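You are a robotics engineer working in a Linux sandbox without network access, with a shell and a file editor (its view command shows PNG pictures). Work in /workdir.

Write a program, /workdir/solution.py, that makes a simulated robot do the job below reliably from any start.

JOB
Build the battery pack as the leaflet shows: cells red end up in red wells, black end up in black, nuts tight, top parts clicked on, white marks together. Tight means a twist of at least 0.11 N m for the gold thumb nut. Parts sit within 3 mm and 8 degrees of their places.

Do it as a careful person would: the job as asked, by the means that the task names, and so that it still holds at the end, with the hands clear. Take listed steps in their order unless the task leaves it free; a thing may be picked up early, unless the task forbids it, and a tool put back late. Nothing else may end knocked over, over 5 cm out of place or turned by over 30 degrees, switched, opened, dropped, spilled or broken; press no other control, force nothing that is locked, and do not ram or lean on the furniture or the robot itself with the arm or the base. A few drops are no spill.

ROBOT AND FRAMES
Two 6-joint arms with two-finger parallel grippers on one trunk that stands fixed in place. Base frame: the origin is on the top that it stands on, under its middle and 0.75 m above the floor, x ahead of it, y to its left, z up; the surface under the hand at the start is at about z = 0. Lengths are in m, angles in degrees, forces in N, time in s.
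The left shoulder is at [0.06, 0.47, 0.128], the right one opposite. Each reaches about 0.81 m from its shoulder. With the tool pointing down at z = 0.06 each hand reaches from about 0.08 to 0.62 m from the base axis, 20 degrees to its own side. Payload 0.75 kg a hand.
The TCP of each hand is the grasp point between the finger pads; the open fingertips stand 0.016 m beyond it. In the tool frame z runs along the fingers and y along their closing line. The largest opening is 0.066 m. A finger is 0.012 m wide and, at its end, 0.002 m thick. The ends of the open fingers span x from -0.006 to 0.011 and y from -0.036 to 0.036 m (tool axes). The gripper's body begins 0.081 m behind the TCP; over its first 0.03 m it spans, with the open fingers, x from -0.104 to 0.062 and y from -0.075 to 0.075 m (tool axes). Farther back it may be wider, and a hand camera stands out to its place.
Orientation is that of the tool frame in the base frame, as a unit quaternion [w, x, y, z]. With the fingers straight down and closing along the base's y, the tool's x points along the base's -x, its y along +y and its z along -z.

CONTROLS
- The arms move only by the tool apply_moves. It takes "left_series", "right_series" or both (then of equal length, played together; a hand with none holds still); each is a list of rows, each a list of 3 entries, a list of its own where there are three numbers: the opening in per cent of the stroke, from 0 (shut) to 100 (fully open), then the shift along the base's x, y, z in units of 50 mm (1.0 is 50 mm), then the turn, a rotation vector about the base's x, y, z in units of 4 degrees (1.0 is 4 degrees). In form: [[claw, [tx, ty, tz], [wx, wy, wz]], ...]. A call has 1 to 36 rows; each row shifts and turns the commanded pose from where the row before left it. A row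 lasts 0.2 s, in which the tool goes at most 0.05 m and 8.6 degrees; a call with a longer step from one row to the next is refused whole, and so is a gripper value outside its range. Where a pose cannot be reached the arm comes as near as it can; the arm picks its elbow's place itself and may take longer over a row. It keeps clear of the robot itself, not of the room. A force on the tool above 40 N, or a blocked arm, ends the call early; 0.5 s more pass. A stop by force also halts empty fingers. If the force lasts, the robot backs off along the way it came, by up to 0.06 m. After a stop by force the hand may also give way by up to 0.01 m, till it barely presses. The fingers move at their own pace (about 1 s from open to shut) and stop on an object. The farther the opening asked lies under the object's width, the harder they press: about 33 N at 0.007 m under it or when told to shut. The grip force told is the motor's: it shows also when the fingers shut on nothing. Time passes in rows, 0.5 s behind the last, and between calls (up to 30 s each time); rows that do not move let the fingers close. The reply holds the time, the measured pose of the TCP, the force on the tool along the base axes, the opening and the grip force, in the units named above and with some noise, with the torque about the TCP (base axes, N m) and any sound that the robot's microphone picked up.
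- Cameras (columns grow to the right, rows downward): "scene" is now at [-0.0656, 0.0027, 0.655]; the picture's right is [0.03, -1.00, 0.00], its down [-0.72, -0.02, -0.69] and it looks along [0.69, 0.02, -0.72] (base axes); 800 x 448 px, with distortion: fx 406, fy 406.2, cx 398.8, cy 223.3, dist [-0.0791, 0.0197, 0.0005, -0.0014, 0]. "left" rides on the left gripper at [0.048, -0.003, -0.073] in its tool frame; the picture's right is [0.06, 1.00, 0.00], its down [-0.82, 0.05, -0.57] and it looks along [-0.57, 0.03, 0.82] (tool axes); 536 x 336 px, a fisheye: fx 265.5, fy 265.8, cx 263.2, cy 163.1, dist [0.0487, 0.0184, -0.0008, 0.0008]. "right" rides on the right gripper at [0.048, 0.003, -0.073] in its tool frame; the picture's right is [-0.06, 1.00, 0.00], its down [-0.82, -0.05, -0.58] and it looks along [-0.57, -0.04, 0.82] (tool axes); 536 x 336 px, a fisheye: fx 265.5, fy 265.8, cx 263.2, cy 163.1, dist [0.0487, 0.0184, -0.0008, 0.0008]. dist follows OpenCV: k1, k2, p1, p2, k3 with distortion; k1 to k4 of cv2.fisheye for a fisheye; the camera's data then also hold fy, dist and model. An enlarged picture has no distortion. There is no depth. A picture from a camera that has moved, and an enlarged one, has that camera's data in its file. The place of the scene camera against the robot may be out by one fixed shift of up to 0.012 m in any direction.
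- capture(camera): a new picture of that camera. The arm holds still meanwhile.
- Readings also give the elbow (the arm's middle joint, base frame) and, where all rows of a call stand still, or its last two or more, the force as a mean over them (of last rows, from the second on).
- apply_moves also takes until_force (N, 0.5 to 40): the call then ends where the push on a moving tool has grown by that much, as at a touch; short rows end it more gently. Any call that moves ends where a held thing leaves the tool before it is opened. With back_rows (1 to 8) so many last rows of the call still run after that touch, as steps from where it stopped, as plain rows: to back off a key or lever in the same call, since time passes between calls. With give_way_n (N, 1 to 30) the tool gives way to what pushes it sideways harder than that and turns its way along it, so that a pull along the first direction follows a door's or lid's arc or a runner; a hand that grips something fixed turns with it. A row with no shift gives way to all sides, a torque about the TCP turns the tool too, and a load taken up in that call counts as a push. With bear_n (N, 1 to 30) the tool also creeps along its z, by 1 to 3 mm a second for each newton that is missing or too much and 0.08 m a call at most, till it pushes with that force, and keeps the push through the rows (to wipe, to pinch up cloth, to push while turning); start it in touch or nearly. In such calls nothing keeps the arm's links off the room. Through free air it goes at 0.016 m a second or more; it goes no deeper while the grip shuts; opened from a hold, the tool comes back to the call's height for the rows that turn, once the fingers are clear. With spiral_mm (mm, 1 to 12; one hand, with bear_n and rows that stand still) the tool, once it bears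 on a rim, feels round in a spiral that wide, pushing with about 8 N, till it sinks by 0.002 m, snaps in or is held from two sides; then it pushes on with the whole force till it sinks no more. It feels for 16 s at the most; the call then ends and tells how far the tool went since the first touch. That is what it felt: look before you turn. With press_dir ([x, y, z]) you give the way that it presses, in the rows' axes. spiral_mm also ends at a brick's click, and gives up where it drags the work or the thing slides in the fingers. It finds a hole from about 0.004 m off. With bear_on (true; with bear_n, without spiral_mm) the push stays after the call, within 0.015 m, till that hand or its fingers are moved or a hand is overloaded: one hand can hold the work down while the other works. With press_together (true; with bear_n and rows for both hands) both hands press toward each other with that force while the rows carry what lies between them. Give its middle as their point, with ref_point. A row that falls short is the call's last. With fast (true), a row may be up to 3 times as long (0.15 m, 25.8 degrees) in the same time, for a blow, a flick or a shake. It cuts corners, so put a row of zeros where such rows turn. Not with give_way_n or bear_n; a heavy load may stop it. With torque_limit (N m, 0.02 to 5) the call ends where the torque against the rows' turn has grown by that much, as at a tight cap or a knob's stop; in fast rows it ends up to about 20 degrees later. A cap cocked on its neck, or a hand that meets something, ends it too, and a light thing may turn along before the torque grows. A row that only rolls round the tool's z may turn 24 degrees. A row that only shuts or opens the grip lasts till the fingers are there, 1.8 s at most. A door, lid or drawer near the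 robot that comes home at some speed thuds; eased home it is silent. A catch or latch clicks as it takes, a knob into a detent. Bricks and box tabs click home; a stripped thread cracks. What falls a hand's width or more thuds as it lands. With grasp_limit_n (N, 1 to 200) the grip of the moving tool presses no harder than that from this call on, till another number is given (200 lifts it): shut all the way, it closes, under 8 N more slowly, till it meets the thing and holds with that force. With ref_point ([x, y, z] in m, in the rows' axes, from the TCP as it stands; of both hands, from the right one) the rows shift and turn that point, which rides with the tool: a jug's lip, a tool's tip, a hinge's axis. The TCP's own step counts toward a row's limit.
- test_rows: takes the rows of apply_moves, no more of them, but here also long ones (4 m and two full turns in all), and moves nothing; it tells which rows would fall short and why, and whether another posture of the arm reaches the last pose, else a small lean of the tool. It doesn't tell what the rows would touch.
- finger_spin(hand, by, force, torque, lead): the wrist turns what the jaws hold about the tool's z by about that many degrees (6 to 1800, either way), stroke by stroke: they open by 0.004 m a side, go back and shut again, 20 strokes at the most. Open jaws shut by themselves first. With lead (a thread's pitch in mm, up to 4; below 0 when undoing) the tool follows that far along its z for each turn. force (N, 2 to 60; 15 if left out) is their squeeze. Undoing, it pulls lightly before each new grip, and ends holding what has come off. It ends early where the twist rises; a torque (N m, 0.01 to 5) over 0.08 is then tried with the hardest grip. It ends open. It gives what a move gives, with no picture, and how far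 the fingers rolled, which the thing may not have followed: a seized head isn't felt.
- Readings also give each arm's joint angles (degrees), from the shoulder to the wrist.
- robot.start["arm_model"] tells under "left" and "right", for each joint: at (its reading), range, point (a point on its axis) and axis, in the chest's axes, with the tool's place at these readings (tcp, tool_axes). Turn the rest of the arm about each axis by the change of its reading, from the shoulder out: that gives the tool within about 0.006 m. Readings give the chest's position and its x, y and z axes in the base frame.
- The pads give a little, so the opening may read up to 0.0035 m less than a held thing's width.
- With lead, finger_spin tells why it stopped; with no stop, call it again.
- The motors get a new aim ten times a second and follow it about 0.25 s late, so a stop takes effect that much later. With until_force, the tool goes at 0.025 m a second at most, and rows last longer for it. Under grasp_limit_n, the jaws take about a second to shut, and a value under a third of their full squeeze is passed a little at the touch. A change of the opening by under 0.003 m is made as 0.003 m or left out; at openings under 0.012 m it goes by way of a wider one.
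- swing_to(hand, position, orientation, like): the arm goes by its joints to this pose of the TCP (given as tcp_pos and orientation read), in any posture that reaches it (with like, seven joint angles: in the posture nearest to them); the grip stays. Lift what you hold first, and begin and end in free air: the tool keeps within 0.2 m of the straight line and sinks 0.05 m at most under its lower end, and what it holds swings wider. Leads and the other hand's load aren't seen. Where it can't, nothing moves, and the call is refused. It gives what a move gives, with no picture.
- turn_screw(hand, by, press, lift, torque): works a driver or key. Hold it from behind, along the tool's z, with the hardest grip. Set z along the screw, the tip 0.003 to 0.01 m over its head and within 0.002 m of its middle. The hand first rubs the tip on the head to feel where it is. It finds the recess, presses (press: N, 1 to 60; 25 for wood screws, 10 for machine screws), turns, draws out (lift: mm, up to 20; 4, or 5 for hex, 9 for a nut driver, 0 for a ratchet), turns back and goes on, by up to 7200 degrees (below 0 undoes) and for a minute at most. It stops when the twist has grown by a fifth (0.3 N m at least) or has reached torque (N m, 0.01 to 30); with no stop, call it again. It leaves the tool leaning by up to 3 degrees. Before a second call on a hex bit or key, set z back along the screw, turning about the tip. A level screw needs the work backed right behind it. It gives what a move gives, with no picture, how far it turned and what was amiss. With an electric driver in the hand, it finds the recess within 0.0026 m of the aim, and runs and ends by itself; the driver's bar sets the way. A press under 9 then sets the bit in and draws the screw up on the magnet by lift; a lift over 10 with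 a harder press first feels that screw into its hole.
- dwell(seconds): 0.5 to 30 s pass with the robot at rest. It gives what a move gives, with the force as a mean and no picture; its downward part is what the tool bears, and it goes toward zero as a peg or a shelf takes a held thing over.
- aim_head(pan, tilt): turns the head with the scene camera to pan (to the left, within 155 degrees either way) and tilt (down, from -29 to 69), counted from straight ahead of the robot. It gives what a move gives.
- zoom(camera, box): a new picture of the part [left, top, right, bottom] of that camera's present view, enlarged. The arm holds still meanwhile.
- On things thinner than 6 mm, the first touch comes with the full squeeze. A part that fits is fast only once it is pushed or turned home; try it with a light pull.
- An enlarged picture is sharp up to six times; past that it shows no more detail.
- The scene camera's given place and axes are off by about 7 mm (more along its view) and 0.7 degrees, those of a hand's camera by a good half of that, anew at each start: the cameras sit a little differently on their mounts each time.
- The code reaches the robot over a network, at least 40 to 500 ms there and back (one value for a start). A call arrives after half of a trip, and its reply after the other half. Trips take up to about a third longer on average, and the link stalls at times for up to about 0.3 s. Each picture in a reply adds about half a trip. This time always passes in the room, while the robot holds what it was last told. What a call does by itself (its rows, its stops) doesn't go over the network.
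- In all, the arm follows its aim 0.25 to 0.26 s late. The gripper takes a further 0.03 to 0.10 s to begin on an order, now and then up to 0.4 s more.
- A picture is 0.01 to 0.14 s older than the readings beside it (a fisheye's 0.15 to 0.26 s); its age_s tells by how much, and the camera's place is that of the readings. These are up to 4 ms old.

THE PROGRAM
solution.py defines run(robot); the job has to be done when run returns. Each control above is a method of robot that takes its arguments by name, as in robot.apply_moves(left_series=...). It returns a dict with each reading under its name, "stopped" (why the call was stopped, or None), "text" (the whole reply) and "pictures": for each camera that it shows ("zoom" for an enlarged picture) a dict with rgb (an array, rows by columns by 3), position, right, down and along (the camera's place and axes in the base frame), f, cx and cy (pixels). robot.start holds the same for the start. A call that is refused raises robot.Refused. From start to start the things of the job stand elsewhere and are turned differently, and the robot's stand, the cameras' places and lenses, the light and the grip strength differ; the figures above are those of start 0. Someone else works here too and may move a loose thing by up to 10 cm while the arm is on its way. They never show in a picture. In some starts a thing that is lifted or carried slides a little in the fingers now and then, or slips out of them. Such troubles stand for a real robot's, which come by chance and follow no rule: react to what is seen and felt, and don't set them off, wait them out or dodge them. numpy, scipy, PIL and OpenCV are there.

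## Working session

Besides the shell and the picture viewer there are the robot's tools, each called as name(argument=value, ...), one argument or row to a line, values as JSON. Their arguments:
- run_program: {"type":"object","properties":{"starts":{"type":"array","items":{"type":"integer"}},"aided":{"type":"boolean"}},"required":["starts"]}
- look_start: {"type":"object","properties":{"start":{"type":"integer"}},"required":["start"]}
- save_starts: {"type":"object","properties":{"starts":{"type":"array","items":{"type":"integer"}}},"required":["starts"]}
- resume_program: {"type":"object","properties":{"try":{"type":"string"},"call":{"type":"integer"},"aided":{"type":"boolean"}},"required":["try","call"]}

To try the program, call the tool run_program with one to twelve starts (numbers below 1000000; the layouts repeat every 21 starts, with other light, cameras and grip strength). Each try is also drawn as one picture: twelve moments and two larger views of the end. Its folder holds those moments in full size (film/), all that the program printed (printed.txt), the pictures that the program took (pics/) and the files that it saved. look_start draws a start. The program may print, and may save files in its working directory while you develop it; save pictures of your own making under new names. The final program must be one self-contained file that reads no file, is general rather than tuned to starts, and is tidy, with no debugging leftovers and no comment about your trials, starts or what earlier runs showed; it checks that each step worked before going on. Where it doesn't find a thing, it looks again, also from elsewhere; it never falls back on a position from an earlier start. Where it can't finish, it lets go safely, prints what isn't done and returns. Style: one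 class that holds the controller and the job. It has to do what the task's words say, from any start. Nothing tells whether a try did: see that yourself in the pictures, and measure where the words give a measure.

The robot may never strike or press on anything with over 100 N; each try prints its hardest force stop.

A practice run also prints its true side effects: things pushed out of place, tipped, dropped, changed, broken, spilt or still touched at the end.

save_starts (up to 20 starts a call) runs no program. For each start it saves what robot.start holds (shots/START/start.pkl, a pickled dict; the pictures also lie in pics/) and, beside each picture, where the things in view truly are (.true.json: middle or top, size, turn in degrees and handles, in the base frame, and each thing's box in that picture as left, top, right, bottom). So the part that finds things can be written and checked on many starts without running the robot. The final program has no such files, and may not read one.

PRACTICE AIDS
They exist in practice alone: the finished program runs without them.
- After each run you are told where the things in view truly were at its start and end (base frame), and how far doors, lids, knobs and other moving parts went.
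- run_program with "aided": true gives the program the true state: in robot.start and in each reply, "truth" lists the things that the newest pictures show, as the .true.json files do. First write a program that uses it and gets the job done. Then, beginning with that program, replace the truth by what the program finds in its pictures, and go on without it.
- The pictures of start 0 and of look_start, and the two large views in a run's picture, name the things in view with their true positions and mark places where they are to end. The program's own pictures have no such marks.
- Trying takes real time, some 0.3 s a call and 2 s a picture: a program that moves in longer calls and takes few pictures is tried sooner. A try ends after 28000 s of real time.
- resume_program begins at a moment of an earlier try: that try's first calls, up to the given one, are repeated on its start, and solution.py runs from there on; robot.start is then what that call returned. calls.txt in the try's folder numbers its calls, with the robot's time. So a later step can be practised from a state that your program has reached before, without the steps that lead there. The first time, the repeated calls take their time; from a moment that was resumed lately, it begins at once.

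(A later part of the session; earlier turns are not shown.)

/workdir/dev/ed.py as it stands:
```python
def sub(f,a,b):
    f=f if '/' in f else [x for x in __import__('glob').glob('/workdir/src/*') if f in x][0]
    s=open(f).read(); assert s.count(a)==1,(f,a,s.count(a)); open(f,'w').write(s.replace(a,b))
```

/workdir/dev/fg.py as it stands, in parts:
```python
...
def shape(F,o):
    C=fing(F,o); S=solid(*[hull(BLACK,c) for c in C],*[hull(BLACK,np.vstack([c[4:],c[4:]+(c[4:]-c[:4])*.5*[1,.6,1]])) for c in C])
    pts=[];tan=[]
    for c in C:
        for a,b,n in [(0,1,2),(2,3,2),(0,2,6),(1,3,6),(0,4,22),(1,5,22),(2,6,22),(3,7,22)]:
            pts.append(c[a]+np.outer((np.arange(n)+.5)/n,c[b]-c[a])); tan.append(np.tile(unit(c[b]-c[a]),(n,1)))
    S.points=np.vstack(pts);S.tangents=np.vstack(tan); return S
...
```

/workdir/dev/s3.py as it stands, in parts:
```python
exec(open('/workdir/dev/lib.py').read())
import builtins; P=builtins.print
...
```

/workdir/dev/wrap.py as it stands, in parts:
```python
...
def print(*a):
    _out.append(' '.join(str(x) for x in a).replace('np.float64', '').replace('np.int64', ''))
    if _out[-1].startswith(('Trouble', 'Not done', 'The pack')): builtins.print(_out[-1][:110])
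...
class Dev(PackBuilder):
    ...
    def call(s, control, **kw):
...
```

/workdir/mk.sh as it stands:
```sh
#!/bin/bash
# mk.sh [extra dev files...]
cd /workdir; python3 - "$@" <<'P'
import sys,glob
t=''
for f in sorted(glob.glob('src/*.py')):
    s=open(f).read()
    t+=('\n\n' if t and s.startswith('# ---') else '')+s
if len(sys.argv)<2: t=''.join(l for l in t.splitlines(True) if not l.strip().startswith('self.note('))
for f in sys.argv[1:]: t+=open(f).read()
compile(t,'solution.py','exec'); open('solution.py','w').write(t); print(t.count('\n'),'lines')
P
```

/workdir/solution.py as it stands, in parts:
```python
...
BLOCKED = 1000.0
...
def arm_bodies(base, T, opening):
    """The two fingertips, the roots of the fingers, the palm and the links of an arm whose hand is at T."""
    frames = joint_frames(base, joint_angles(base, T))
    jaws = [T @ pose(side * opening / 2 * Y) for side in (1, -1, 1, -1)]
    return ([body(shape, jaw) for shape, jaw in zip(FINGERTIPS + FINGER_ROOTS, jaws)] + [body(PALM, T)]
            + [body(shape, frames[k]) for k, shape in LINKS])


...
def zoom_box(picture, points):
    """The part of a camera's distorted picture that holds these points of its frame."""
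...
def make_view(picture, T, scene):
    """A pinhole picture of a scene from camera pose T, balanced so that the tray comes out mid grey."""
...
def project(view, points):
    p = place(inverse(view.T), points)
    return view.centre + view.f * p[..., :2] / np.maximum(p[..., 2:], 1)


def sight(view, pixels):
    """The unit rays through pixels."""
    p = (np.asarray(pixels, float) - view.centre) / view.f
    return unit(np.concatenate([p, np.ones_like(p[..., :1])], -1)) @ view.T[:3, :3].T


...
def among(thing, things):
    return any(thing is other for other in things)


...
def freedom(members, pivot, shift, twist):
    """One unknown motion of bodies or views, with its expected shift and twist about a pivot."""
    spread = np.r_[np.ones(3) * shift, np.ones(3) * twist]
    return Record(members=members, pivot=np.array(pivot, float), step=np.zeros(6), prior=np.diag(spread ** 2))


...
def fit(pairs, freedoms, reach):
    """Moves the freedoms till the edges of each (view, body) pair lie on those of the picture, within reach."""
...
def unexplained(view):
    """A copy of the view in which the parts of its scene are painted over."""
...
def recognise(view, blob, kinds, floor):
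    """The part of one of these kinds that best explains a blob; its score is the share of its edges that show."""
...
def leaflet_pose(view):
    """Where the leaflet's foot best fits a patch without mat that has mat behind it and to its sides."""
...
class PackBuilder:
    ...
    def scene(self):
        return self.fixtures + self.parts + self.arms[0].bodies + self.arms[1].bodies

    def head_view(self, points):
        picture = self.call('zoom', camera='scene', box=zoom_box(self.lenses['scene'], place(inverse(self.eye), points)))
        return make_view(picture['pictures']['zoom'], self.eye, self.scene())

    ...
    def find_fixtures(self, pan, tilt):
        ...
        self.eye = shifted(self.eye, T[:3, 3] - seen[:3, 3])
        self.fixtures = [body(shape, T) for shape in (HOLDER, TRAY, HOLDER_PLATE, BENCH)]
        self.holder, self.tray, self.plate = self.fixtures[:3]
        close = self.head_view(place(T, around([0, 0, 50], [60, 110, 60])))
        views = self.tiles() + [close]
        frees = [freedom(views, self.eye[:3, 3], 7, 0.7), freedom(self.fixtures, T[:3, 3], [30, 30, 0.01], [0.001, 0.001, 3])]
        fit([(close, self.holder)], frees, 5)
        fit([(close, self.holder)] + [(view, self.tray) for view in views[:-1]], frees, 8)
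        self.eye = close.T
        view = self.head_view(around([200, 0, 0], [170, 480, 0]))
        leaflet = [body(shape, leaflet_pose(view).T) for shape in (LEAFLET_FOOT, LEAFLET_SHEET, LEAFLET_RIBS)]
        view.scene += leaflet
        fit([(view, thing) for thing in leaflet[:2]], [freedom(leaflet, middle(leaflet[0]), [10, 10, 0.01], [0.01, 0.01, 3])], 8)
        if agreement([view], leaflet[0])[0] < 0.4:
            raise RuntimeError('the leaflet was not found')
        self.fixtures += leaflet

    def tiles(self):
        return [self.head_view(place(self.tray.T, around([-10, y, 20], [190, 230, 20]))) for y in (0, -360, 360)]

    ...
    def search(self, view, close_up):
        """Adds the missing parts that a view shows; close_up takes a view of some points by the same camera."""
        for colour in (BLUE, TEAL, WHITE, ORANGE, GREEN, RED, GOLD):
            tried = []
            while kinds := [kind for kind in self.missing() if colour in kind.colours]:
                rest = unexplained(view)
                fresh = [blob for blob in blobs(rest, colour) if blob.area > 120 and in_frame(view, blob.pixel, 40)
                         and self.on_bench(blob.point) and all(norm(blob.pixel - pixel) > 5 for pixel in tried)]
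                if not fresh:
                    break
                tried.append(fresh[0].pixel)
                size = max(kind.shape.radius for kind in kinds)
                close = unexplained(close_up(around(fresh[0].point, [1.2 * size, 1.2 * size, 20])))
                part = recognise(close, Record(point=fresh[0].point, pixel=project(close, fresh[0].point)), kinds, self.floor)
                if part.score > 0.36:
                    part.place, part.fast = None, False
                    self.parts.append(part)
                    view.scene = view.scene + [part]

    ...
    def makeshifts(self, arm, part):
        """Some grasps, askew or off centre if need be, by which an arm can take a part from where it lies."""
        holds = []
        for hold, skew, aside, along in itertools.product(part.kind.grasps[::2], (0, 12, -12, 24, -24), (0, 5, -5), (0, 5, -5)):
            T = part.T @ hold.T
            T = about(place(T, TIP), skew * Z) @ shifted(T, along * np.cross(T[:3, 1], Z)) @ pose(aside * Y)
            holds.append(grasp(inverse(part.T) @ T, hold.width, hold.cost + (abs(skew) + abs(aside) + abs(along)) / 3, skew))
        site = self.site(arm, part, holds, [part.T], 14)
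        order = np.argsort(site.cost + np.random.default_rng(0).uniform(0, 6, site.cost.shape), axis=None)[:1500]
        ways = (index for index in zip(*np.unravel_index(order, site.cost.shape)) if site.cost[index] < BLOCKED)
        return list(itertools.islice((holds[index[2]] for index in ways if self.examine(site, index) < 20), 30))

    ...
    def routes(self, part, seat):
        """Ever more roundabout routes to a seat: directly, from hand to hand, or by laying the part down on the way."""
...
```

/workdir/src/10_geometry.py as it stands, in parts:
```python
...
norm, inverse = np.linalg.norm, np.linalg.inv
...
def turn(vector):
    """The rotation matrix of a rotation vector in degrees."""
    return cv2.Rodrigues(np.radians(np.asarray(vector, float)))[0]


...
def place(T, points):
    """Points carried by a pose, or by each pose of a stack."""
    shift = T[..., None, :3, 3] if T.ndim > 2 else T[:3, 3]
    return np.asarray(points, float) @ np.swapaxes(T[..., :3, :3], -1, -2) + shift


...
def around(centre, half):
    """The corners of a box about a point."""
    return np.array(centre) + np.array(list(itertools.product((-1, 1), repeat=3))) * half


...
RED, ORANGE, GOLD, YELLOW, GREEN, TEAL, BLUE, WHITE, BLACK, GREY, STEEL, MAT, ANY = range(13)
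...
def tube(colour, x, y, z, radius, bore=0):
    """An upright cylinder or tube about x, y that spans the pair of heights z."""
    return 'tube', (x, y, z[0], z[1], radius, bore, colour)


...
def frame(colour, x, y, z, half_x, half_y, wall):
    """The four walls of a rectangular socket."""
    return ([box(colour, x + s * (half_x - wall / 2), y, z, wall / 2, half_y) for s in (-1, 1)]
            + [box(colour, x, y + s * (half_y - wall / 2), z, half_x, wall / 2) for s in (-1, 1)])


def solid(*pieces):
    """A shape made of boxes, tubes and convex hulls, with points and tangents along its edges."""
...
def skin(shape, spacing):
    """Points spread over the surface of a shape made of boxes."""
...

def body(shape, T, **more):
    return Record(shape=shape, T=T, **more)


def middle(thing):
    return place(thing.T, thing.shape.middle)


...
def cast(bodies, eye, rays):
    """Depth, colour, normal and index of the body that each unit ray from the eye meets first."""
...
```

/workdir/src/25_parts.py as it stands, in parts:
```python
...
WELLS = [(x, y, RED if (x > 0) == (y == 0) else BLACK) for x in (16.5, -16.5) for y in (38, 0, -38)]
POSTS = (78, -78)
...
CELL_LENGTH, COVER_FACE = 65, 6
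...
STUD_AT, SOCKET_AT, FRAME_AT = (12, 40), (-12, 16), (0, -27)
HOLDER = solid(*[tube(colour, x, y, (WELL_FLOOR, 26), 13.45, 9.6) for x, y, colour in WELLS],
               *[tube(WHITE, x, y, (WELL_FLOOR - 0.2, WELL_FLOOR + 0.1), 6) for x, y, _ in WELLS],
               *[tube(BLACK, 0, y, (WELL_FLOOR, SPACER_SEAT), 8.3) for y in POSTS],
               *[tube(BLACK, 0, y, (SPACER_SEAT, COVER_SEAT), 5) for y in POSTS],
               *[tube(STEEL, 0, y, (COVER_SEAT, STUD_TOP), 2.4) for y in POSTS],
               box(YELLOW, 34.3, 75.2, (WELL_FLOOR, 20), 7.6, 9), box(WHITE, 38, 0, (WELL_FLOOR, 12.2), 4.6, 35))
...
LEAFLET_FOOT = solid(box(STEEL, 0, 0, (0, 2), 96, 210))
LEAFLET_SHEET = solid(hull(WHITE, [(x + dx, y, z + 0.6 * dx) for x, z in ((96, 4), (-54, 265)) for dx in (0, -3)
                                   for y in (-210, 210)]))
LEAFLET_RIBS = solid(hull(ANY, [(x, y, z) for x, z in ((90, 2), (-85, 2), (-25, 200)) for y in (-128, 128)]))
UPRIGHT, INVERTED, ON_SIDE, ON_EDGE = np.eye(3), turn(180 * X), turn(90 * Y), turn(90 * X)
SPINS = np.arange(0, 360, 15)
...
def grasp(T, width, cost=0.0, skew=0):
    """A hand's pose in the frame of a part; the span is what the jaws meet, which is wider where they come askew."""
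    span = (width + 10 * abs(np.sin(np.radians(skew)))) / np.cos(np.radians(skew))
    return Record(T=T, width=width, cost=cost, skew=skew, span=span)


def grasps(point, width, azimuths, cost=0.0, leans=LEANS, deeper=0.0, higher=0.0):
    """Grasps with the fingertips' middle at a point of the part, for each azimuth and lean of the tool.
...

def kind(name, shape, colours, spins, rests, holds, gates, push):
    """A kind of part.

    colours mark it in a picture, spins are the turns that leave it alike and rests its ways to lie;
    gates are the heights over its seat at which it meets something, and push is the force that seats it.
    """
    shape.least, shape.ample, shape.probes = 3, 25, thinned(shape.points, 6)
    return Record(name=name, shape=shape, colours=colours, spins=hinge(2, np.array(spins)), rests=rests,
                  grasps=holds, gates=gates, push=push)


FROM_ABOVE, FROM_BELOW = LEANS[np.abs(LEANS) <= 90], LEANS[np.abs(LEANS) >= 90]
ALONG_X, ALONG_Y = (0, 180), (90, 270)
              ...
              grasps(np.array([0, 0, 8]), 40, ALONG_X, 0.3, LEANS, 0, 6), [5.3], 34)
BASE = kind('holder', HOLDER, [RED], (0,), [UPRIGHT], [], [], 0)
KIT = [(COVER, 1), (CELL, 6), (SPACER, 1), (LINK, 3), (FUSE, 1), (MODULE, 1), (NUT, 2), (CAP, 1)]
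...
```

```bash
cd /workdir; cat src/30_vision.py src/35_search.py
```

```text
# ---------------------------------------------------------------- vision

SWELL = 0.4


def camera_pose(picture):
    u, _, vt = np.linalg.svd(np.column_stack([picture['right'], picture['down'], picture['along']]))
    return pose(1000 * np.array(picture['position']), u @ vt)


def zoom_box(picture, points):
    """The part of a camera's distorted picture that holds these points of its frame."""
    k, size = picture['dist'], np.array(picture['rgb'].shape[1::-1])
    out, ahead = norm(points[:, :2], axis=1, keepdims=True) + 1e-9, points[:, 2:]
    r = np.minimum(np.arctan2(out, ahead), 1) if len(k) == 4 else np.minimum(out / np.maximum(ahead, 1), 1.5)
    pixels = [picture['cx'], picture['cy']] + picture['f'] * r * (1 + k[0] * r ** 2 + k[1] * r ** 4) * points[:, :2] / out
    low, high = np.clip([pixels.min(0), pixels.max(0)], 0, size)
    half = np.maximum((high - low) / 2, 40)
    centre = np.clip((low + high) / 2, half, size - half)
    return [int(edge) for edge in np.r_[centre - half, centre + half]]


def make_view(picture, T, scene):
    """A pinhole picture of a scene from camera pose T, balanced so that the tray comes out mid grey."""
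    rgb = picture['rgb'].astype(np.float32)
    view = Record(T=T, scene=scene, f=picture['f'], centre=np.array([picture['cx'], picture['cy']]),
                  size=np.array(rgb.shape[1::-1]), shares={})
    few = rgb[::4, ::4].reshape(-1, 3)
    value = few.max(1)
    grey = few[(value - few.min(1) < 0.17 * value) & (value > 62) & (value < 215)]
    if len(grey) > 0.03 * len(few):
        rgb *= 128 / np.median(grey, axis=0)
    view.rgb = cv2.GaussianBlur(rgb, (0, 0), 0.7)
    return view


def project(view, points):
    p = place(inverse(view.T), points)
    return view.centre + view.f * p[..., :2] / np.maximum(p[..., 2:], 1)


def sight(view, pixels):
    """The unit rays through pixels."""
    p = (np.asarray(pixels, float) - view.centre) / view.f
    return unit(np.concatenate([p, np.ones_like(p[..., :1])], -1)) @ view.T[:3, :3].T


def at_height(view, pixels, z):
    rays = sight(view, pixels)
    return view.T[:3, 3] + rays * (z - view.T[2, 3]) / np.minimum(rays[..., 2:], -1e-3)


def in_frame(view, pixels, margin=3):
    return ((pixels > margin) & (pixels < view.size - 1 - margin)).all(-1)


def pixels_per_mm(view, point):
    return view.f / max((point - view.T[:3, 3]) @ view.T[:3, 2], 20)


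def among(thing, things):
    return any(thing is other for other in things)


def colour_shares(rgb):
    """How well each pixel of a float image fits each colour class, from 0 to 1, along a new last axis."""
    hue, saturation, value = cv2.split(cv2.cvtColor(rgb, cv2.COLOR_RGB2HSV))
    lit = ramp(saturation * value, 8, 22)

    def vivid(centre, width, least):
        return ramp(np.abs(wrap(hue - centre)), width + 7, width) * ramp(saturation, least - 0.12, least + 0.05) * lit

    plain = 1 - ramp(saturation, 0.2, 0.38) * lit
    green = np.maximum(vivid(130, 14, 0.52), vivid(133, 10, 0.3) * ramp(saturation * value, 36, 50))
    shares = [vivid(357, 11, 0.33), vivid(24, 8, 0.38), vivid(54, 17, 0.36), vivid(49, 9, 0.42), green,
              vivid(187, 12, 0.45), vivid(226, 14, 0.35), plain * ramp(value, 85, 165), plain * ramp(value, 115, 70),
              plain * ramp(value, 20, 45) * ramp(value, 225, 180), plain,
              vivid(150, 18, 0.18), np.ones_like(hue)]
    return np.stack(shares, -1)


def coarse_shares(view, cell):
    """The colour shares of the view in square cells of so many pixels, with a stricter white."""
    if cell not in view.shares:
        width, height = view.size // cell
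        small = cv2.resize(view.rgb[:height * cell, :width * cell], (width, height), interpolation=cv2.INTER_AREA)
        shares = colour_shares(small).astype(np.float32)
        shares[..., WHITE] *= ramp(small.max(2), 145, 180)
        view.shares[cell] = shares
    return view.shares[cell]


def visible_edges(view, thing):
    """The body's edge points that the view should show, with what it should show to either side of them."""
    eye = view.T[:3, 3]
    local, tangents = outline(thing.shape, place(inverse(thing.T), eye))
    points = place(thing.T, local)
    pixels = project(view, points)
    index = np.flatnonzero(in_frame(view, pixels, 6) & ((points - eye) @ view.T[:3, 2] > 25))
    distance = norm(points[index] - eye, axis=1)
    index = index[cast(view.scene, eye, unit(points[index] - eye))[0] > distance - 0.5]
    along = unit(project(view, points[index] + 0.1 * tangents[index] @ thing.T[:3, :3].T) - pixels[index])
    across = along[:, ::-1] * [1, -1]
    slot = np.c_[pixels[index] // 5, np.abs(along[:, 0]) > 0.7]
    single = np.unique(slot, axis=0, return_index=True)[1]
    index, across = index[single], across[single]
    _, colours, normals, _ = cast(view.scene, eye, sight(view, np.vstack([pixels[index] + s * across for s in (-2, 2)])))
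    colours, normals = colours.reshape(2, -1), normals.reshape(2, -1, 3)
    shade = BRIGHTNESS[colours] * (0.5 + 0.5 * np.maximum(normals[..., 2], 0))
    alike = (normals[0] * normals[1]).sum(1) > 0.7
    creased = ~alike & (np.abs(shade[0] - shade[1]) > 0.15 * shade.max(0)) & ~np.isin(colours[0], (BLACK, GOLD))
    keep = (colours[0] != colours[1]) | creased
    plain = np.isin(colours, (BLACK, GREY, WHITE)).all(0) | (colours[0] == colours[1])
    contrast = np.log(shade[1] / shade[0])
    rise = np.where(plain & (np.abs(contrast) > 0.3), np.sign(contrast), 0)
    return Record(local=local[index[keep]], across=across[keep], colours=colours[:, keep], rise=rise[keep])


def edge_scores(view, pixels, edges, reach):
    """How much the picture looks like each expected edge, at each whole step across it within reach."""
    steps = np.arange(-reach - 4, reach + 5)
    along = edges.across[:, ::-1] * [1, -1]
    grid = pixels[:, None] + steps[:, None] * edges.across[:, None]
    profile = sum(cv2.remap(view.rgb, (grid + s * along[:, None]).astype(np.float32), None, cv2.INTER_LINEAR,
                            borderMode=cv2.BORDER_REPLICATE) for s in (-1.3, 0, 1.3)) / 3
    change = (profile[:, 2:] - profile[:, :-2]) / 2
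    slope = norm(change, axis=2)
    shares = colour_shares(profile)
    shares[..., [GOLD, MAT]] = np.maximum(shares[..., [GOLD, MAT]], 0.6)  # gold mirrors, and cameras bleach the mat
    rows = np.arange(len(pixels))
    before, after = shares[rows, 1:-7, edges.colours[0]], shares[rows, 7:-1, edges.colours[1]]
    swapped = shares[rows, 1:-7, edges.colours[1]] * shares[rows, 7:-1, edges.colours[0]]
    differ = ((edges.colours[0] != edges.colours[1]) & (edges.rise == 0))[:, None]
    inner = slope[:, 3:-3]
    score = inner / (inner + 6) * ramp(inner, 1.2, 2.5) * (0.12 + 0.88 * before) * (0.12 + 0.88 * after)
    score *= np.where(differ, 1 - 0.7 * swapped, 1) * (change[:, 3:-3].sum(2) * edges.rise[:, None] >= 0)
    return score, slope[:, 2:-2]


def find_edges(view, thing, reach):
    """The body's visible edge points, with where the picture shows each of them and how surely."""
    edges = visible_edges(view, thing)
    edges.pixels, edges.sure, edges.reach = project(view, place(thing.T, edges.local)), np.zeros(0), reach
    if len(edges.local):
        score, slope = edge_scores(view, edges.pixels, edges, reach)
        steps = np.arange(-reach, reach + 1)
        score = score * (slope[:, 1:-1] >= np.maximum(slope[:, :-2], slope[:, 2:]))
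        best = (score * np.exp(-0.4 * (steps / reach) ** 2)).argmax(1)
        rows = np.arange(len(best))
        a, b, c = (slope[rows, best + k] for k in range(3))
        offset = steps[best] + np.clip(0.5 * (a - c) / np.minimum(a - 2 * b + c, -1e-6), -0.5, 0.5)
        edges.pixels += offset[:, None] * edges.across
        edges.sure = np.where(score[rows, best] > 0.06, score[rows, best], 0)
    return edges


def edge_errors(view, thing, edges):
    return ((edges.pixels - project(view, place(thing.T, edges.local))) * edges.across).sum(1)


def agreement(views, *things):
    """The share of the bodies' expected edges that the views show, and the number of those expected."""
    hits = []
    for view, thing in itertools.product(views, things):
        edges = find_edges(view, thing, 3)
        slack = np.clip(0.45 * pixels_per_mm(view, middle(thing)), 1.4, 2.5)
        hits += list((edges.sure > 0.12) & (np.abs(edge_errors(view, thing, edges)) < slack))
    return sum(hits) / (len(hits) + 2), len(hits)


def darkness(view, thing, shifts):
    """How much darker the picture is just inside a black body's outline than outside, for each shift of the view."""
    edges = visible_edges(view, thing)
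    outward = np.where(edges.colours[0] == BLACK, 4, -4)[:, None] * edges.across
    pixels = project(view, place(thing.T, edges.local) - shifts[:, None])
    shade = np.log(cv2.GaussianBlur(view.rgb.max(2), (0, 0), 1.5) + 8)
    inside, outside = (cv2.remap(shade, (pixels + side * outward).astype(np.float32), None, cv2.INTER_LINEAR,
                                 borderMode=cv2.BORDER_REPLICATE) for side in (-1, 1))
    return np.clip(outside - inside, -0.3, 1).sum(1)


def freedom(members, pivot, shift, twist):
    """One unknown motion of bodies or views, with its expected shift and twist about a pivot."""
    spread = np.r_[np.ones(3) * shift, np.ones(3) * twist]
    return Record(members=members, pivot=np.array(pivot, float), step=np.zeros(6), prior=np.diag(spread ** 2))


def adjust(matches, freedoms, strictness):
    """One robust least-squares step of the freedoms toward matched edge points."""
    H = block_diag(*[inverse(f.prior) for f in freedoms])
    g = -H @ np.concatenate([f.step for f in freedoms])
    for view, thing, edges in matches:
        points, error = place(thing.T, edges.local), edge_errors(view, thing, edges)
        seen = place(inverse(view.T), points)
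        pull = np.c_[edges.across, -(edges.across * seen[:, :2]).sum(1) / seen[:, 2]]
        pull = (pull * view.f / seen[:, 2:]) @ view.T[:3, :3].T
        J = np.zeros((len(points), len(g)))
        for k, f in enumerate(freedoms):
            sign = among(thing, f.members) - among(view, f.members)
            if sign:
                J[:, 6 * k:6 * k + 6] = sign * np.c_[pull, np.radians(np.cross(points - f.pivot, pull))]
        tolerance = edges.reach / strictness
        weight = edges.sure / (1 + (error / tolerance) ** 2) ** 2
        weight *= 60 / (60 + weight.sum()) * 3 / max(tolerance, 1) ** 2
        # Rounded and mirroring edges make a body seem a little too large or too small, which must not pass for range.
        swell = ((edges.pixels - project(view, middle(thing))) * edges.across).sum(1) * SWELL / thing.shape.radius
        weighted = J.T * weight - np.outer(J.T @ (weight * swell), weight * swell) / (1 + weight @ swell ** 2)
        H += weighted @ J
        g += weighted @ error
    covariance = inverse(H)
    for k, (f, step) in enumerate(zip(freedoms, (covariance @ g).reshape(-1, 6))):
        motion = shifted(about(f.pivot, step[3:]), step[:3])
        for member in f.members:
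            member.T = motion @ member.T
        f.step, f.pivot = f.step + step, f.pivot + step[:3]
        f.doubt = covariance[6 * k:6 * k + 6, 6 * k:6 * k + 6]


def fit(pairs, freedoms, reach):
    """Moves the freedoms till the edges of each (view, body) pair lie on those of the picture, within reach."""
    for share in (1, 0.7, 0.4, 0.2, 0):
        matches = [(view, thing, find_edges(view, thing, int(np.clip(
            share * reach * pixels_per_mm(view, middle(thing)), 3, 24)))) for view, thing in pairs]
        for strictness in (1.7, 2.5, 3.3):
            adjust(matches, freedoms, strictness)


def best_shift(view, bodies, reach):
    """The shift in pixels, within reach, that lays the bodies' colours best over the picture, and how well."""
    pixels = project(view, np.vstack([place(b.T, b.shape.points) for b in bodies]))
    low, high = np.maximum(pixels.min(0) - 12, 0), np.minimum(pixels.max(0) + 12, view.size - 1)
    if (high - low < 12).any():
        return np.zeros(2), 0.0
    cell = int(np.clip(np.sqrt(np.prod(high - low)) / 45, 2, 6))
    shares = coarse_shares(view, cell)
    low, high = (low // cell).astype(int), np.minimum(high // cell, np.array(shares.shape[1::-1]) - 1).astype(int)
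    grid = np.stack(np.meshgrid(*map(np.arange, low, high + 1)), -1)
    _, colour, _, which = cast(view.scene, view.T[:3, 3], sight(view, (grid.reshape(-1, 2) + 0.5) * cell - 0.5))
    colour, which = colour.reshape(grid.shape[:2]), which.reshape(grid.shape[:2])
    own = np.isin(which, [i for i, b in enumerate(view.scene) if among(b, bodies)])
    span = int(reach // cell) + 1
    total, area = np.zeros((2 * span + 1,) * 2, np.float32), 0
    for paint in range(GREY):
        mask = (own & (colour == paint)).astype(np.float32)
        if mask.sum() > 3:
            rim = cv2.dilate(mask, np.ones((7, 7))) * (colour != paint) * (own | (colour != BLACK))
            worth = (0.4 if paint in (BLACK, WHITE) else 1) / np.sqrt(mask.sum())
            window = np.pad(shares[..., paint], span)[low[1]:high[1] + 2 * span + 1, low[0]:high[0] + 2 * span + 1]
            kernel = mask - rim * min(1, 0.8 * mask.sum() / (rim.sum() + 1))
            total += worth * cv2.matchTemplate(window, kernel.astype(np.float32), cv2.TM_CCORR)
            area += worth * mask.sum()
    if not area:
        return np.zeros(2), 0.0
    offsets = np.stack(np.meshgrid(*[np.arange(-span, span + 1)] * 2), -1) * cell
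    total = total / area * (1 - 0.1 * (offsets ** 2).sum(-1) / reach ** 2)
    best = np.unravel_index(total.argmax(), total.shape)
    return offsets[best].astype(float), float(total[best])


def rough_fit(groups, freedoms, reach):
    """Moves the freedoms till the colours of each (view, bodies) group lie over those of the picture."""
    matches = []
    for view, bodies in groups:
        edges = visible_edges(view, bodies[0])
        if len(edges.local) > 10:
            point = edges.local.mean(0)
            shift, score = best_shift(view, bodies, reach * pixels_per_mm(view, place(bodies[0].T, point)))
            if score > 0.25:
                pixel = project(view, place(bodies[0].T, point)) + shift
                matches.append((view, bodies[0], Record(local=np.array([point, point]), across=np.eye(2), reach=30,
                                                        pixels=np.array([pixel, pixel]), sure=np.full(2, 600.0))))
    for _ in range(2):
        adjust(matches, freedoms, 1)


def rate(views, part):
    """Scores how well a part fits the views; if it fits badly and is free to move, it may fit better some way off."""
    part.score = agreement(views, part)[0]
    if part.score < 0.5 and not part.fast:
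        T, free = part.T, freedom([part], middle(part), 15, 8)
        rough_fit([(view, [part]) for view in views], [free], 20)
        fit([(view, part) for view in views], [free], 6)
        score = agreement(views, part)[0]
        part.T, part.score = (part.T, score) if score > part.score + 0.1 else (T, part.score)
# ---------------------------------------------------------------- finding things

def unexplained(view):
    """A copy of the view in which the parts of its scene are painted over."""
    cell = 2
    vivid = coarse_shares(view, cell)[..., :BLACK].max(2) > 0.2
    rows, columns = np.nonzero(vivid)
    colours = cast(view.scene, view.T[:3, 3], sight(view, (np.c_[columns, rows] + 0.5) * cell - 0.5))[1]
    known = np.zeros(vivid.shape, np.uint8)
    known[rows, columns] = colours < BLACK
    known = cv2.resize(cv2.dilate(known, np.ones((3, 3))), tuple(view.size), interpolation=cv2.INTER_NEAREST)
    return Record(**{**vars(view), 'shares': {}, 'rgb': np.where(known[..., None], np.float32(128), view.rgb)})


def blobs(view, colour):
    """The middles of the patches of a colour at the height of the tray, with their areas, largest first."""
    cell = 2
    mask = cv2.morphologyEx((coarse_shares(view, cell)[..., colour] > 0.5).astype(np.uint8), cv2.MORPH_OPEN,
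                            np.ones((2, 2)))
    count, labels = cv2.connectedComponents(cv2.dilate(mask, np.ones((3, 3))))
    found = []
    for k in range(1, count):
        pixels = (np.argwhere((labels == k) & (mask > 0))[:, ::-1] + 0.5) * cell - 0.5
        point = at_height(view, pixels.mean(0), 15)
        found.append(Record(pixel=pixels.mean(0), point=point,
                            area=len(pixels) * (cell / pixels_per_mm(view, point)) ** 2))
    return sorted(found, key=lambda blob: -blob.area)


def laid(view, kind, R, pixel, floor):
    """The pose of a part, turned by R, that rests on the floor with its middle at a pixel."""
    centre = R @ kind.shape.middle
    rise = centre[2] - (kind.shape.points @ R[2]).min()
    point = at_height(view, pixel, floor(at_height(view, pixel, TRAY_FLOOR + rise)) + rise)
    return pose(point - centre, R)


def recognise(view, blob, kinds, floor):
    """The part of one of these kinds that best explains a blob; its score is the share of its edges that show."""
    scene, tried = view.scene, []
    scale = pixels_per_mm(view, blob.point)
    for kind in kinds:
        size = kind.shape.radius
        for R in kind.rests:
            if any(part.kind is kind and part.score > 0.55 for part in tried):
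                break
            guesses = []
            for yaw in range(0, 360 // len(kind.spins) if abs(R[2, 2]) > 0.9 else 360, 15):
                part = body(kind.shape, laid(view, kind, turn(yaw * Z) @ R, blob.pixel, floor), kind=kind)
                view.scene = scene + [part]
                shift, part.overlap = best_shift(view, [part], 0.8 * size * scale)
                part.T = laid(view, kind, part.T[:3, :3], blob.pixel + shift, floor)
                guesses.append(part)
            for part in sorted(guesses, key=lambda guess: -guess.overlap)[:2 if len(kind.spins) > 1 else 4]:
                view.scene = scene + [part]
                tilt = max(size / 18, 2.5)
                fit([(view, part)], [freedom([part], middle(part), [10, 10, size / 12], [tilt, tilt, 10])],
                    0.14 * size)
                share, count = agreement([view], part)
                part.score = share * min(1, best_shift(view, [part], 2)[1] + 0.3)
                part.worth = (part.score - 0.3) * np.sqrt(count) * (1 if R is kind.rests[0] else 0.75)
                tried.append(part)
    view.scene = scene
    return max(tried, key=lambda part: part.worth)


def level(part):
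    """Takes a part that seems nearly level to be level."""
    for R in part.kind.rests:
        up = part.T[:3, :3] @ R[2]
        if angle(up, Z) < 2.2:
            part.T = about(middle(part), turn_onto(up, Z)) @ part.T


def leaflet_pose(view):
    """Where the leaflet's foot best fits a patch without mat that has mat behind it and to its sides."""
    step, half = 3, LEAFLET_FOOT.high[:2]
    grid = np.stack(np.meshgrid(np.arange(-100, 520, step), np.arange(-600, 600, step), [0], indexing='ij'), -1)[:, :, 0]
    red, green, _ = cv2.split(cv2.remap(cv2.blur(view.rgb, (3, 3)), project(view, grid).astype(np.float32), None,
                                        cv2.INTER_LINEAR))
    greenness = (green - red) / (green + red + 20)
    mat = ramp(greenness / np.percentile(greenness[green > 0], 80), 0.2, 0.5).astype(np.float32)
    patch = np.stack(np.meshgrid(np.arange(-180, 181, step), np.arange(-270, 271, step), indexing='ij'), -1)
    found = []
    for yaw in range(-20, 21, 2):
        local = patch @ turn(yaw * Z)[:2, :2]
        outside = (np.abs(local) - half).max(2)
        inside, border = (band & (local[..., 0] < 20) for band in (outside < 0, np.abs(outside - 8) < 8))
        fits = cv2.matchTemplate(mat, (border / border.sum() - inside / inside.sum()).astype(np.float32),
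                                 cv2.TM_CCORR)
        i, j = np.unravel_index(fits.argmax(), fits.shape)
        found.append(Record(score=fits[i, j], T=pose(grid[i, j] - np.r_[patch[0, 0], 0], turn(yaw * Z))))
    return max(found, key=lambda guess: guess.score)
```

```bash
cd /workdir; grep -n '.\{121,\}' src/*.py | grep -v "self.note(" | cut -c1-220; python3 -m pyflakes solution.py 2>&1 | head; grep -n "skin(" src/*.py
```

```text
src/20_arm.py:144:    """How ill each of many hand poses suits an arm; BLOCKED where it is below the bench or leaves no bend in the elbow."""
src/25_parts.py:69:CELL = kind('cell', solid(tube(STEEL, 0, 0, (-0.1, 0), 7.6), tube(BLACK, 0, 0, (0, 11.3), 9), tube(TEAL, 0, 0, (11.3, 52.7), 9),
src/25_parts.py:79:              [hold for y in (0, 38, -38) for hold in grasps(np.array([0, y, 3]), 58.7, ALONG_Y, abs(y) / 20, FROM_ABOVE, 2)] +
src/25_parts.py:98:           [GOLD], SPINS, [UPRIGHT, turn(45 * Y), INVERTED, ON_SIDE], grasps(np.array([0, 0, 8]), 22, [0], 0, LEANS, 2), [8.5], 3)
src/30_vision.py:16:    pixels = [picture['cx'], picture['cy']] + picture['f'] * r * (1 + k[0] * r ** 2 + k[1] * r ** 4) * points[:, :2] / out
src/30_vision.py:107:    _, colours, normals, _ = cast(view.scene, eye, sight(view, np.vstack([pixels[index] + s * across for s in (-2, 2)])))
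src/35_search.py:78:    grid = np.stack(np.meshgrid(np.arange(-100, 520, step), np.arange(-600, 600, step), [0], indexing='ij'), -1)[:, :, 0]
src/40_class.py:159:                movers = arm_bodies(arm.base, hand, arm.opening) + ([body(arm.held.shape, hand @ arm.grip)] if arm.held else [])
src/40_class.py:196:        picture = self.call('zoom', camera='scene', box=zoom_box(self.lenses['scene'], place(inverse(self.eye), points)))
src/40_class.py:202:        return make_view(picture, arm.T @ arm.mount, [thing for thing in self.scene() if not among(thing, arm.bodies[4:])])
src/40_class.py:286:        frees = [freedom(views, self.eye[:3, 3], 7, 0.7), freedom(self.fixtures, T[:3, 3], [30, 30, 0.01], [0.001, 0.001, 3])]
src/40_class.py:293:        fit([(view, thing) for thing in leaflet[:2]], [freedom(leaflet, middle(leaflet[0]), [10, 10, 0.01], [0.01, 0.01, 3])], 8)
src/40_class.py:317:                part = recognise(close, Record(point=fresh[0].point, pixel=project(close, fresh[0].point)), kinds, self.floor)
src/40_class.py:391:                self.search(self.hand_view(arm, around(spot, [130, 140, 0])), lambda points: self.hand_view(arm, points))
src/40_class.py:442:            fit(marks + list(itertools.product((head, hand), arm.bodies[:2])), [free, freedom([hand], hand.T[:3, 3], 1, 0.2)], 3)
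src/45_handling.py:71:        for hold, skew, aside, along in itertools.product(part.kind.grasps[::2], (0, 12, -12, 24, -24), (0, 5, -5), (0, 5, -5)):
src/45_handling.py:74:            holds.append(grasp(inverse(part.T) @ T, hold.width, hold.cost + (abs(skew) + abs(aside) + abs(along)) / 3, skew))
src/45_handling.py:81:        """For each arm, the pair of sites between which it could carry a part; first and last give their poses and room."""
src/45_handling.py:116:        for count, choices in enumerate(itertools.zip_longest(*[self.routes(part, seat) for part in parts], fillvalue=[[]])):
src/45_handling.py:129:        """The best pose for the held part as it truly lies in the fingers, from the first list of poses that has one."""
python3.13: No module named pyflakes
src/10_geometry.py:174:def skin(shape, spacing):
```

```bash
cd /workdir; python3 - <<'P'
import sys,re; sys.path.append('/workdir/dev')
from ed import sub
s=open('src/10_geometry.py').read(); a=s.index('def skin('); b=s.index('def body('); open('src/10_geometry.py','w').write(s[:a]+s[b:])
sub('20_arm','''"""How ill each of many hand poses suits an arm; BLOCKED where it is below the bench or leaves no bend in the elbow."""''','''"""How ill each of many hand poses suits an arm; BLOCKED below the bench or with too little bend in the elbow."""''')
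s=open('src/25_parts.py').read(); a=s.index("CELL = kind("); b=s.index("BASE = kind(")
s=s[:a]+'''CELL = kind(
    'cell',
    solid(tube(STEEL, 0, 0, (-0.1, 0), 7.6), tube(BLACK, 0, 0, (0, 11.3), 9), tube(TEAL, 0, 0, (11.3, 52.7), 9),
          tube(RED, 0, 0, (52.7, CELL_LENGTH), 9), tube(STEEL, 0, 0, (CELL_LENGTH, 65.2), 4.2)),
    [hold for depth, cost in ((15, 0), (10, 1)) for z, leans in ((CELL_LENGTH - depth, FROM_ABOVE), (depth, FROM_BELOW))
     for hold in grasps(z * Z, 18, [0], cost, leans, deeper=2.5)],
    colour=TEAL, spins=SPINS, rests=[UPRIGHT, INVERTED, ON_SIDE], gates=[14], push=10)
SPACER = kind(
    'spacer frame',
    solid(*[tube(WHITE, x, y, (0, 10), 12.85, 9.6) for x, y, _ in WELLS],
          *[tube(WHITE, 0, y, (0, 10), 10.5, 5.6) for y in POSTS], box(WHITE, 0, 0, (0, 10), 4, 70),
          *[box(WHITE, x, y, (3, 10), 2.6, 8) for x in (-16.5, 16.5) for y in (-19, 19)]),
    [hold for y in (0, 38, -38) for hold in grasps(y * Y + 3 * Z, 58.7, ALONG_Y, abs(y) / 20, FROM_ABOVE, deeper=2)]
    + grasps(-78 * Y + 3 * Z, 21, [*range(30, 151, 15), *range(210, 331, 15)], 4, FROM_ABOVE, deeper=2),
    colour=WHITE, spins=(0, 180), rests=[UPRIGHT], gates=[36, 21], push=6)
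LINK = kind(
    'link',
    solid(*[tube(ORANGE, x, 0, (0, 10), 12.45) for x in (-16.5, 16.5)], box(ORANGE, 0, 0, (7, 10), 16.5, 9),
          box(ORANGE, 0, 0, (10, 22), 16, 5.9)),
    grasps(15 * Z, 12, [0], 0, FROM_ABOVE) + grasps(15.5 * Z, 32, [90], 0.5, FROM_ABOVE, deeper=1)
    + grasps(5 * Z, 58, [90], 2),
    colour=ORANGE, spins=(0, 180), rests=[UPRIGHT, INVERTED, ON_EDGE], gates=[7], push=8)
COVER = kind(
    'cover',
    solid(box(BLUE, 0, 0, (1.8, COVER_FACE), 27.8, 91.9), *[tube(BLACK, 0, y, (5.9, 6.05), 3.3) for y in POSTS],
          tube(YELLOW, *STUD_AT, (6, 15.3), 5.4), box(GREEN, *SOCKET_AT, (6, 14), 5.4, 17.1),
          *frame(BLACK, *FRAME_AT, (6, 11.3), 12.8, 20.8, 2.4), box(WHITE, 17.1, FRAME_AT[1], (6, 6.2), 2.2, 6)),
    [hold for y, aside in ((0, 0), (30, 2), (-30, 2), (55, 5), (-55, 5)) for z, shallow in ((0, 0), (2.8, 2))
     for hold in grasps(y * Y + z * Z, 56, ALONG_Y, aside + shallow, FROM_ABOVE, higher=5)],
    colour=BLUE, spins=(0,), rests=[UPRIGHT, INVERTED], gates=[14], push=5)
NUT = kind(
    'nut',
    solid(tube(GOLD, 0, 0, (0, 5), 6.3), tube(GOLD, 0, 0, (5, 14), 11), tube(BLACK, 0, 0, (-0.05, 14.05), 2.7)),
    grasps(8 * Z, 22, [0], deeper=2),
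    colour=GOLD, spins=SPINS, rests=[UPRIGHT, turn(45 * Y), INVERTED, ON_SIDE], gates=[8.5], push=3)
CAP = kind(
    'cap',
    solid(tube(YELLOW, 0, 0, (0, 15.5), 8.8)),
    grasps(8 * Z, 17.6, [0], deeper=2),
    colour=GOLD, spins=SPINS, rests=[UPRIGHT, ON_SIDE], gates=[9.5], push=34)
FUSE = kind(
    'fuse',
    solid(box(GREEN, 0, 0, (9.8, 28), 3.8, 14), box(GREEN, 0, 0, (28, 31), 4.9, 14.8),
          *[box(WHITE, 0, y, (0, 9.8), 0.4, 4.1) for y in (-8.5, 8.5)]),
    grasps(19 * Z, 28, [0], 0.5) + grasps(23 * Z, 28, [0], 1.5) + grasps(18 * Z, 8, [90], 0, FROM_ABOVE),
    colour=GREEN, spins=(0, 180), rests=[turn(86 * Y), UPRIGHT], gates=[10], push=34)
MODULE = kind(
    'module',
    solid(box(BLACK, 0, 0, (0, 10.2), 9.9, 18.1), box(RED, 0, 0, (10.2, 12), 12.55, 20.05),
          *[box(BLACK, -3, y, (12, 12.4), 5.3, 4.1) for y in (-12, 0, 12)], box(WHITE, 9.9, 0, (12, 12.2), 2.1, 7)),
    grasps(8 * Z, 25, ALONG_Y, higher=6) + grasps(8 * Z, 40, ALONG_X, 0.3, higher=6),
    colour=RED, spins=(0,), rests=[UPRIGHT, INVERTED], gates=[5.3], push=34)
'''+s[b:]
open('src/25_parts.py','w').write(s)
sub('25_parts',"BASE = kind('holder', HOLDER, [RED], (0,), [UPRIGHT], [], [], 0)","BASE = kind('holder', HOLDER, [], colour=RED, spins=(0,), rests=[UPRIGHT], gates=[], push=0)")
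sub('25_parts',"def kind(name, shape, colours, spins, rests, holds, gates, push):","def kind(name, shape, holds, colour, spins, rests, gates, push):")
sub('25_parts',"    colours mark it in a picture, spins","    colour marks it in a picture, spins")
sub('25_parts',"colours=colours, spins","colour=colour, spins")
sub('40_class',"if colour in kind.colours]","if kind.colour == colour]")
sub('30_vision',"""    pixels = [picture['cx'], picture['cy']] + picture['f'] * r * (1 + k[0] * r ** 2 + k[1] * r ** 4) * points[:, :2] / out
""","""    distorted = r * (1 + k[0] * r ** 2 + k[1] * r ** 4)
    pixels = [picture['cx'], picture['cy']] + picture['f'] * distorted * points[:, :2] / out
""")
sub('30_vision',"""    _, colours, normals, _ = cast(view.scene, eye, sight(view, np.vstack([pixels[index] + s * across for s in (-2, 2)])))
""","""    beside = np.vstack([pixels[index] + side * across for side in (-2, 2)])
    _, colours, normals, _ = cast(view.scene, eye, sight(view, beside))
""")
sub('35_search',"""    grid = np.stack(np.meshgrid(np.arange(-100, 520, step), np.arange(-600, 600, step), [0], indexing='ij'), -1)[:, :, 0]
""","""    grid = np.moveaxis(np.mgrid[-100:520:step, -600:600:step, 0:1], 0, -1)[:, :, 0]
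""")
sub('35_search',"""    patch = np.stack(np.meshgrid(np.arange(-180, 181, step), np.arange(-270, 271, step), indexing='ij'), -1)
""","""    patch = np.moveaxis(np.mgrid[-180:181:step, -270:271:step], 0, -1)
""")
sub('40_class',"""                movers = arm_bodies(arm.base, hand, arm.opening) + ([body(arm.held.shape, hand @ arm.grip)] if arm.held else [])
""","""                load = [body(arm.held.shape, hand @ arm.grip)] if arm.held else []
                movers = arm_bodies(arm.base, hand, arm.opening) + load
""")
sub('40_class',"""        picture = self.call('zoom', camera='scene', box=zoom_box(self.lenses['scene'], place(inverse(self.eye), points)))
        return make_view(picture['pictures']['zoom'], self.eye, self.scene())

    def hand_view(self, arm, points):
        box = zoom_box(self.lenses[arm.name], place(inverse(arm.T @ arm.mount), points))
        picture = self.call('zoom', camera=arm.name, box=box)['pictures']['zoom']
        return make_view(picture, arm.T @ arm.mount, [thing for thing in self.scene() if not among(thing, arm.bodies[4:])])
""","""        return self.view('scene', self.eye, points, self.scene())

    def hand_view(self, arm, points):
        ahead = [thing for thing in self.scene() if not among(thing, arm.bodies[4:])]
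        return self.view(arm.name, arm.T @ arm.mount, points, ahead)
""")
sub('40_class',"""    def head_view(self, points):
""","""    def view(self, camera, T, points, scene):
        \"\"\"An enlarged picture of some points by a camera that is at pose T.\"\"\"
        reply = self.call('zoom', camera=camera, box=zoom_box(self.lenses[camera], place(inverse(T), points)))
        return make_view(reply['pictures']['zoom'], T, scene)

    def head_view(self, points):
""")
sub('40_class',"""        frees = [freedom(views, self.eye[:3, 3], 7, 0.7), freedom(self.fixtures, T[:3, 3], [30, 30, 0.01], [0.001, 0.001, 3])]
""","""        frees = [freedom(views, self.eye[:3, 3], 7, 0.7),
                 freedom(self.fixtures, T[:3, 3], [30, 30, 0.01], [0.001, 0.001, 3])]
""")
sub('40_class',"""        self.eye = close.T
        view = self.head_view(around([200, 0, 0], [170, 480, 0]))
        leaflet = [body(shape, leaflet_pose(view).T) for shape in (LEAFLET_FOOT, LEAFLET_SHEET, LEAFLET_RIBS)]
        view.scene += leaflet
        fit([(view, thing) for thing in leaflet[:2]], [freedom(leaflet, middle(leaflet[0]), [10, 10, 0.01], [0.01, 0.01, 3])], 8)
""","""        self.eye = close.T
        self.find_leaflet()

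    def find_leaflet(self):
        view = self.head_view(around([200, 0, 0], [170, 480, 0]))
        T = leaflet_pose(view)
        leaflet = [body(shape, T) for shape in (LEAFLET_FOOT, LEAFLET_SHEET, LEAFLET_RIBS)]
        view.scene += leaflet
        free = freedom(leaflet, middle(leaflet[0]), [10, 10, 0.01], [0.01, 0.01, 3])
        fit([(view, thing) for thing in leaflet[:2]], [free], 8)
""")
sub('35_search',"    return max(found, key=lambda guess: guess.score)","    return max(found, key=lambda guess: guess.score).T")
sub('40_class',"""                tried.append(fresh[0].pixel)
                size = max(kind.shape.radius for kind in kinds)
                close = unexplained(close_up(around(fresh[0].point, [1.2 * size, 1.2 * size, 20])))
                part = recognise(close, Record(point=fresh[0].point, pixel=project(close, fresh[0].point)), kinds, self.floor)
""","""                tried.append(fresh[0].pixel)
                point, size = fresh[0].point, max(kind.shape.radius for kind in kinds)
                close = unexplained(close_up(around(point, [1.2 * size, 1.2 * size, 20])))
                part = recognise(close, Record(point=point, pixel=project(close, point)), kinds, self.floor)
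""")
sub('40_class',"""                self.search(self.hand_view(arm, around(spot, [130, 140, 0])), lambda points: self.hand_view(arm, points))
""","""                view = self.hand_view(arm, around(spot, [130, 140, 0]))
                self.search(view, lambda points: self.hand_view(arm, points))
""")
sub('40_class',"""            fit(marks + list(itertools.product((head, hand), arm.bodies[:2])), [free, freedom([hand], hand.T[:3, 3], 1, 0.2)], 3)
""","""            fit(marks + list(itertools.product((head, hand), arm.bodies[:2])),
                [free, freedom([hand], hand.T[:3, 3], 1, 0.2)], 3)
""")
sub('45_handling',"""        holds = []
        for hold, skew, aside, along in itertools.product(part.kind.grasps[::2], (0, 12, -12, 24, -24), (0, 5, -5), (0, 5, -5)):
""","""        holds, skews, offsets = [], (0, 12, -12, 24, -24), (0, 5, -5)
        for hold, skew, aside, along in itertools.product(part.kind.grasps[::2], skews, offsets, offsets):
""")
sub('45_handling',"""            holds.append(grasp(inverse(part.T) @ T, hold.width, hold.cost + (abs(skew) + abs(aside) + abs(along)) / 3, skew))
""","""            cost = hold.cost + (abs(skew) + abs(aside) + abs(along)) / 3
            holds.append(grasp(inverse(part.T) @ T, hold.width, cost, skew))
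""")
sub('45_handling','''"""For each arm, the pair of sites between which it could carry a part; first and last give their poses and room."""''','''"""For each arm, the two sites between which it could carry a part; first and last give poses and room."""''')
sub('45_handling',"""        for count, choices in enumerate(itertools.zip_longest(*[self.routes(part, seat) for part in parts], fillvalue=[[]])):
""","""        rounds = itertools.zip_longest(*[self.routes(part, seat) for part in parts], fillvalue=[[]])
        for count, choices in enumerate(rounds):
""")
sub('45_handling','''"""The best pose for the held part as it truly lies in the fingers, from the first list of poses that has one."""''','''"""The best pose for a part as it truly lies in the fingers, from the first list of poses that has one."""''')
P
grep -n '.\{121,\}' src/*.py | grep -v "self.note(" | cut -c1-220; grep -n "leaflet_pose\|\.colours" src/*.py dev/wrap.py | cut -c1-120; ./mk.sh dev/wrap.py; export OMP_NUM_THREADS=1; python3 - <<'P'
import importlib.util,numpy as np,pickle
def load(f):
    spec=importlib.util.spec_from_file_location('s',f); S=importlib.util.module_from_spec(spec); spec.loader.exec_module(S); return S
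A,B=load('runs/029_start30/solution.py'),load('solution.py')
for k in 'CELL SPACER LINK COVER NUT CAP FUSE MODULE'.split():
    a,b=getattr(A,k),getattr(B,k)
    print(k,len(a.grasps),len(b.grasps),max(abs(x.T-y.T).max()+abs(x.cost-y.cost)+abs(x.width-y.width) for x,y in zip(a.grasps,b.grasps)),np.array_equal(a.shape.points,b.shape.points),a.gates==b.gates,a.push,b.push,a.colours,b.colour,len(a.rests)==len(b.rests),len(a.spins)==len(b.spins))
step=3
print(np.array_equal(np.stack(np.meshgrid(np.arange(-100, 520, step), np.arange(-600, 600, step), [0], indexing='ij'), -1)[:, :, 0],np.moveaxis(np.mgrid[-100:520:step, -600:600:step, 0:1], 0, -1)[:, :, 0]),np.array_equal(np.stack(np.meshgrid(np.arange(-180, 181, step), np.arange(-270, 271, step), indexing='ij'), -1),np.moveaxis(np.mgrid[-180:181:step, -270:271:step], 0, -1)))
P
```

```text
src/30_vision.py:133:    before, after = shares[rows, 1:-7, edges.colours[0]], shares[rows, 7:-1, edges.colours[1]]
src/30_vision.py:134:    swapped = shares[rows, 1:-7, edges.colours[1]] * shares[rows, 7:-1, edges.colours[0]]
src/30_vision.py:135:    differ = ((edges.colours[0] != edges.colours[1]) & (edges.rise == 0))[:, None]
src/30_vision.py:176:    outward = np.where(edges.colours[0] == BLACK, 4, -4)[:, None] * edges.across
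src/35_search.py:75:def leaflet_pose(view):
src/40_class.py:299:        T = leaflet_pose(view)
2183 lines
CELL 148 148 0.0 True True 10 10 [5] 5 True True
SPACER 888 888 0.0 True True 6 6 [7] 7 True True
LINK 146 146 0.0 True True 8 8 [1] 1 True True
COVER 740 740 0.0 True True 5 5 [6] 6 True True
NUT 72 72 0.0 True True 3 3 [2] 2 True True
CAP 72 72 0.0 True True 28 34 [2] 2 True True
FUSE 181 181 0.0 True True 28 34 [4] 4 True True
MODULE 288 288 4.5 True True 28 34 [0] 0 True True
True True
```

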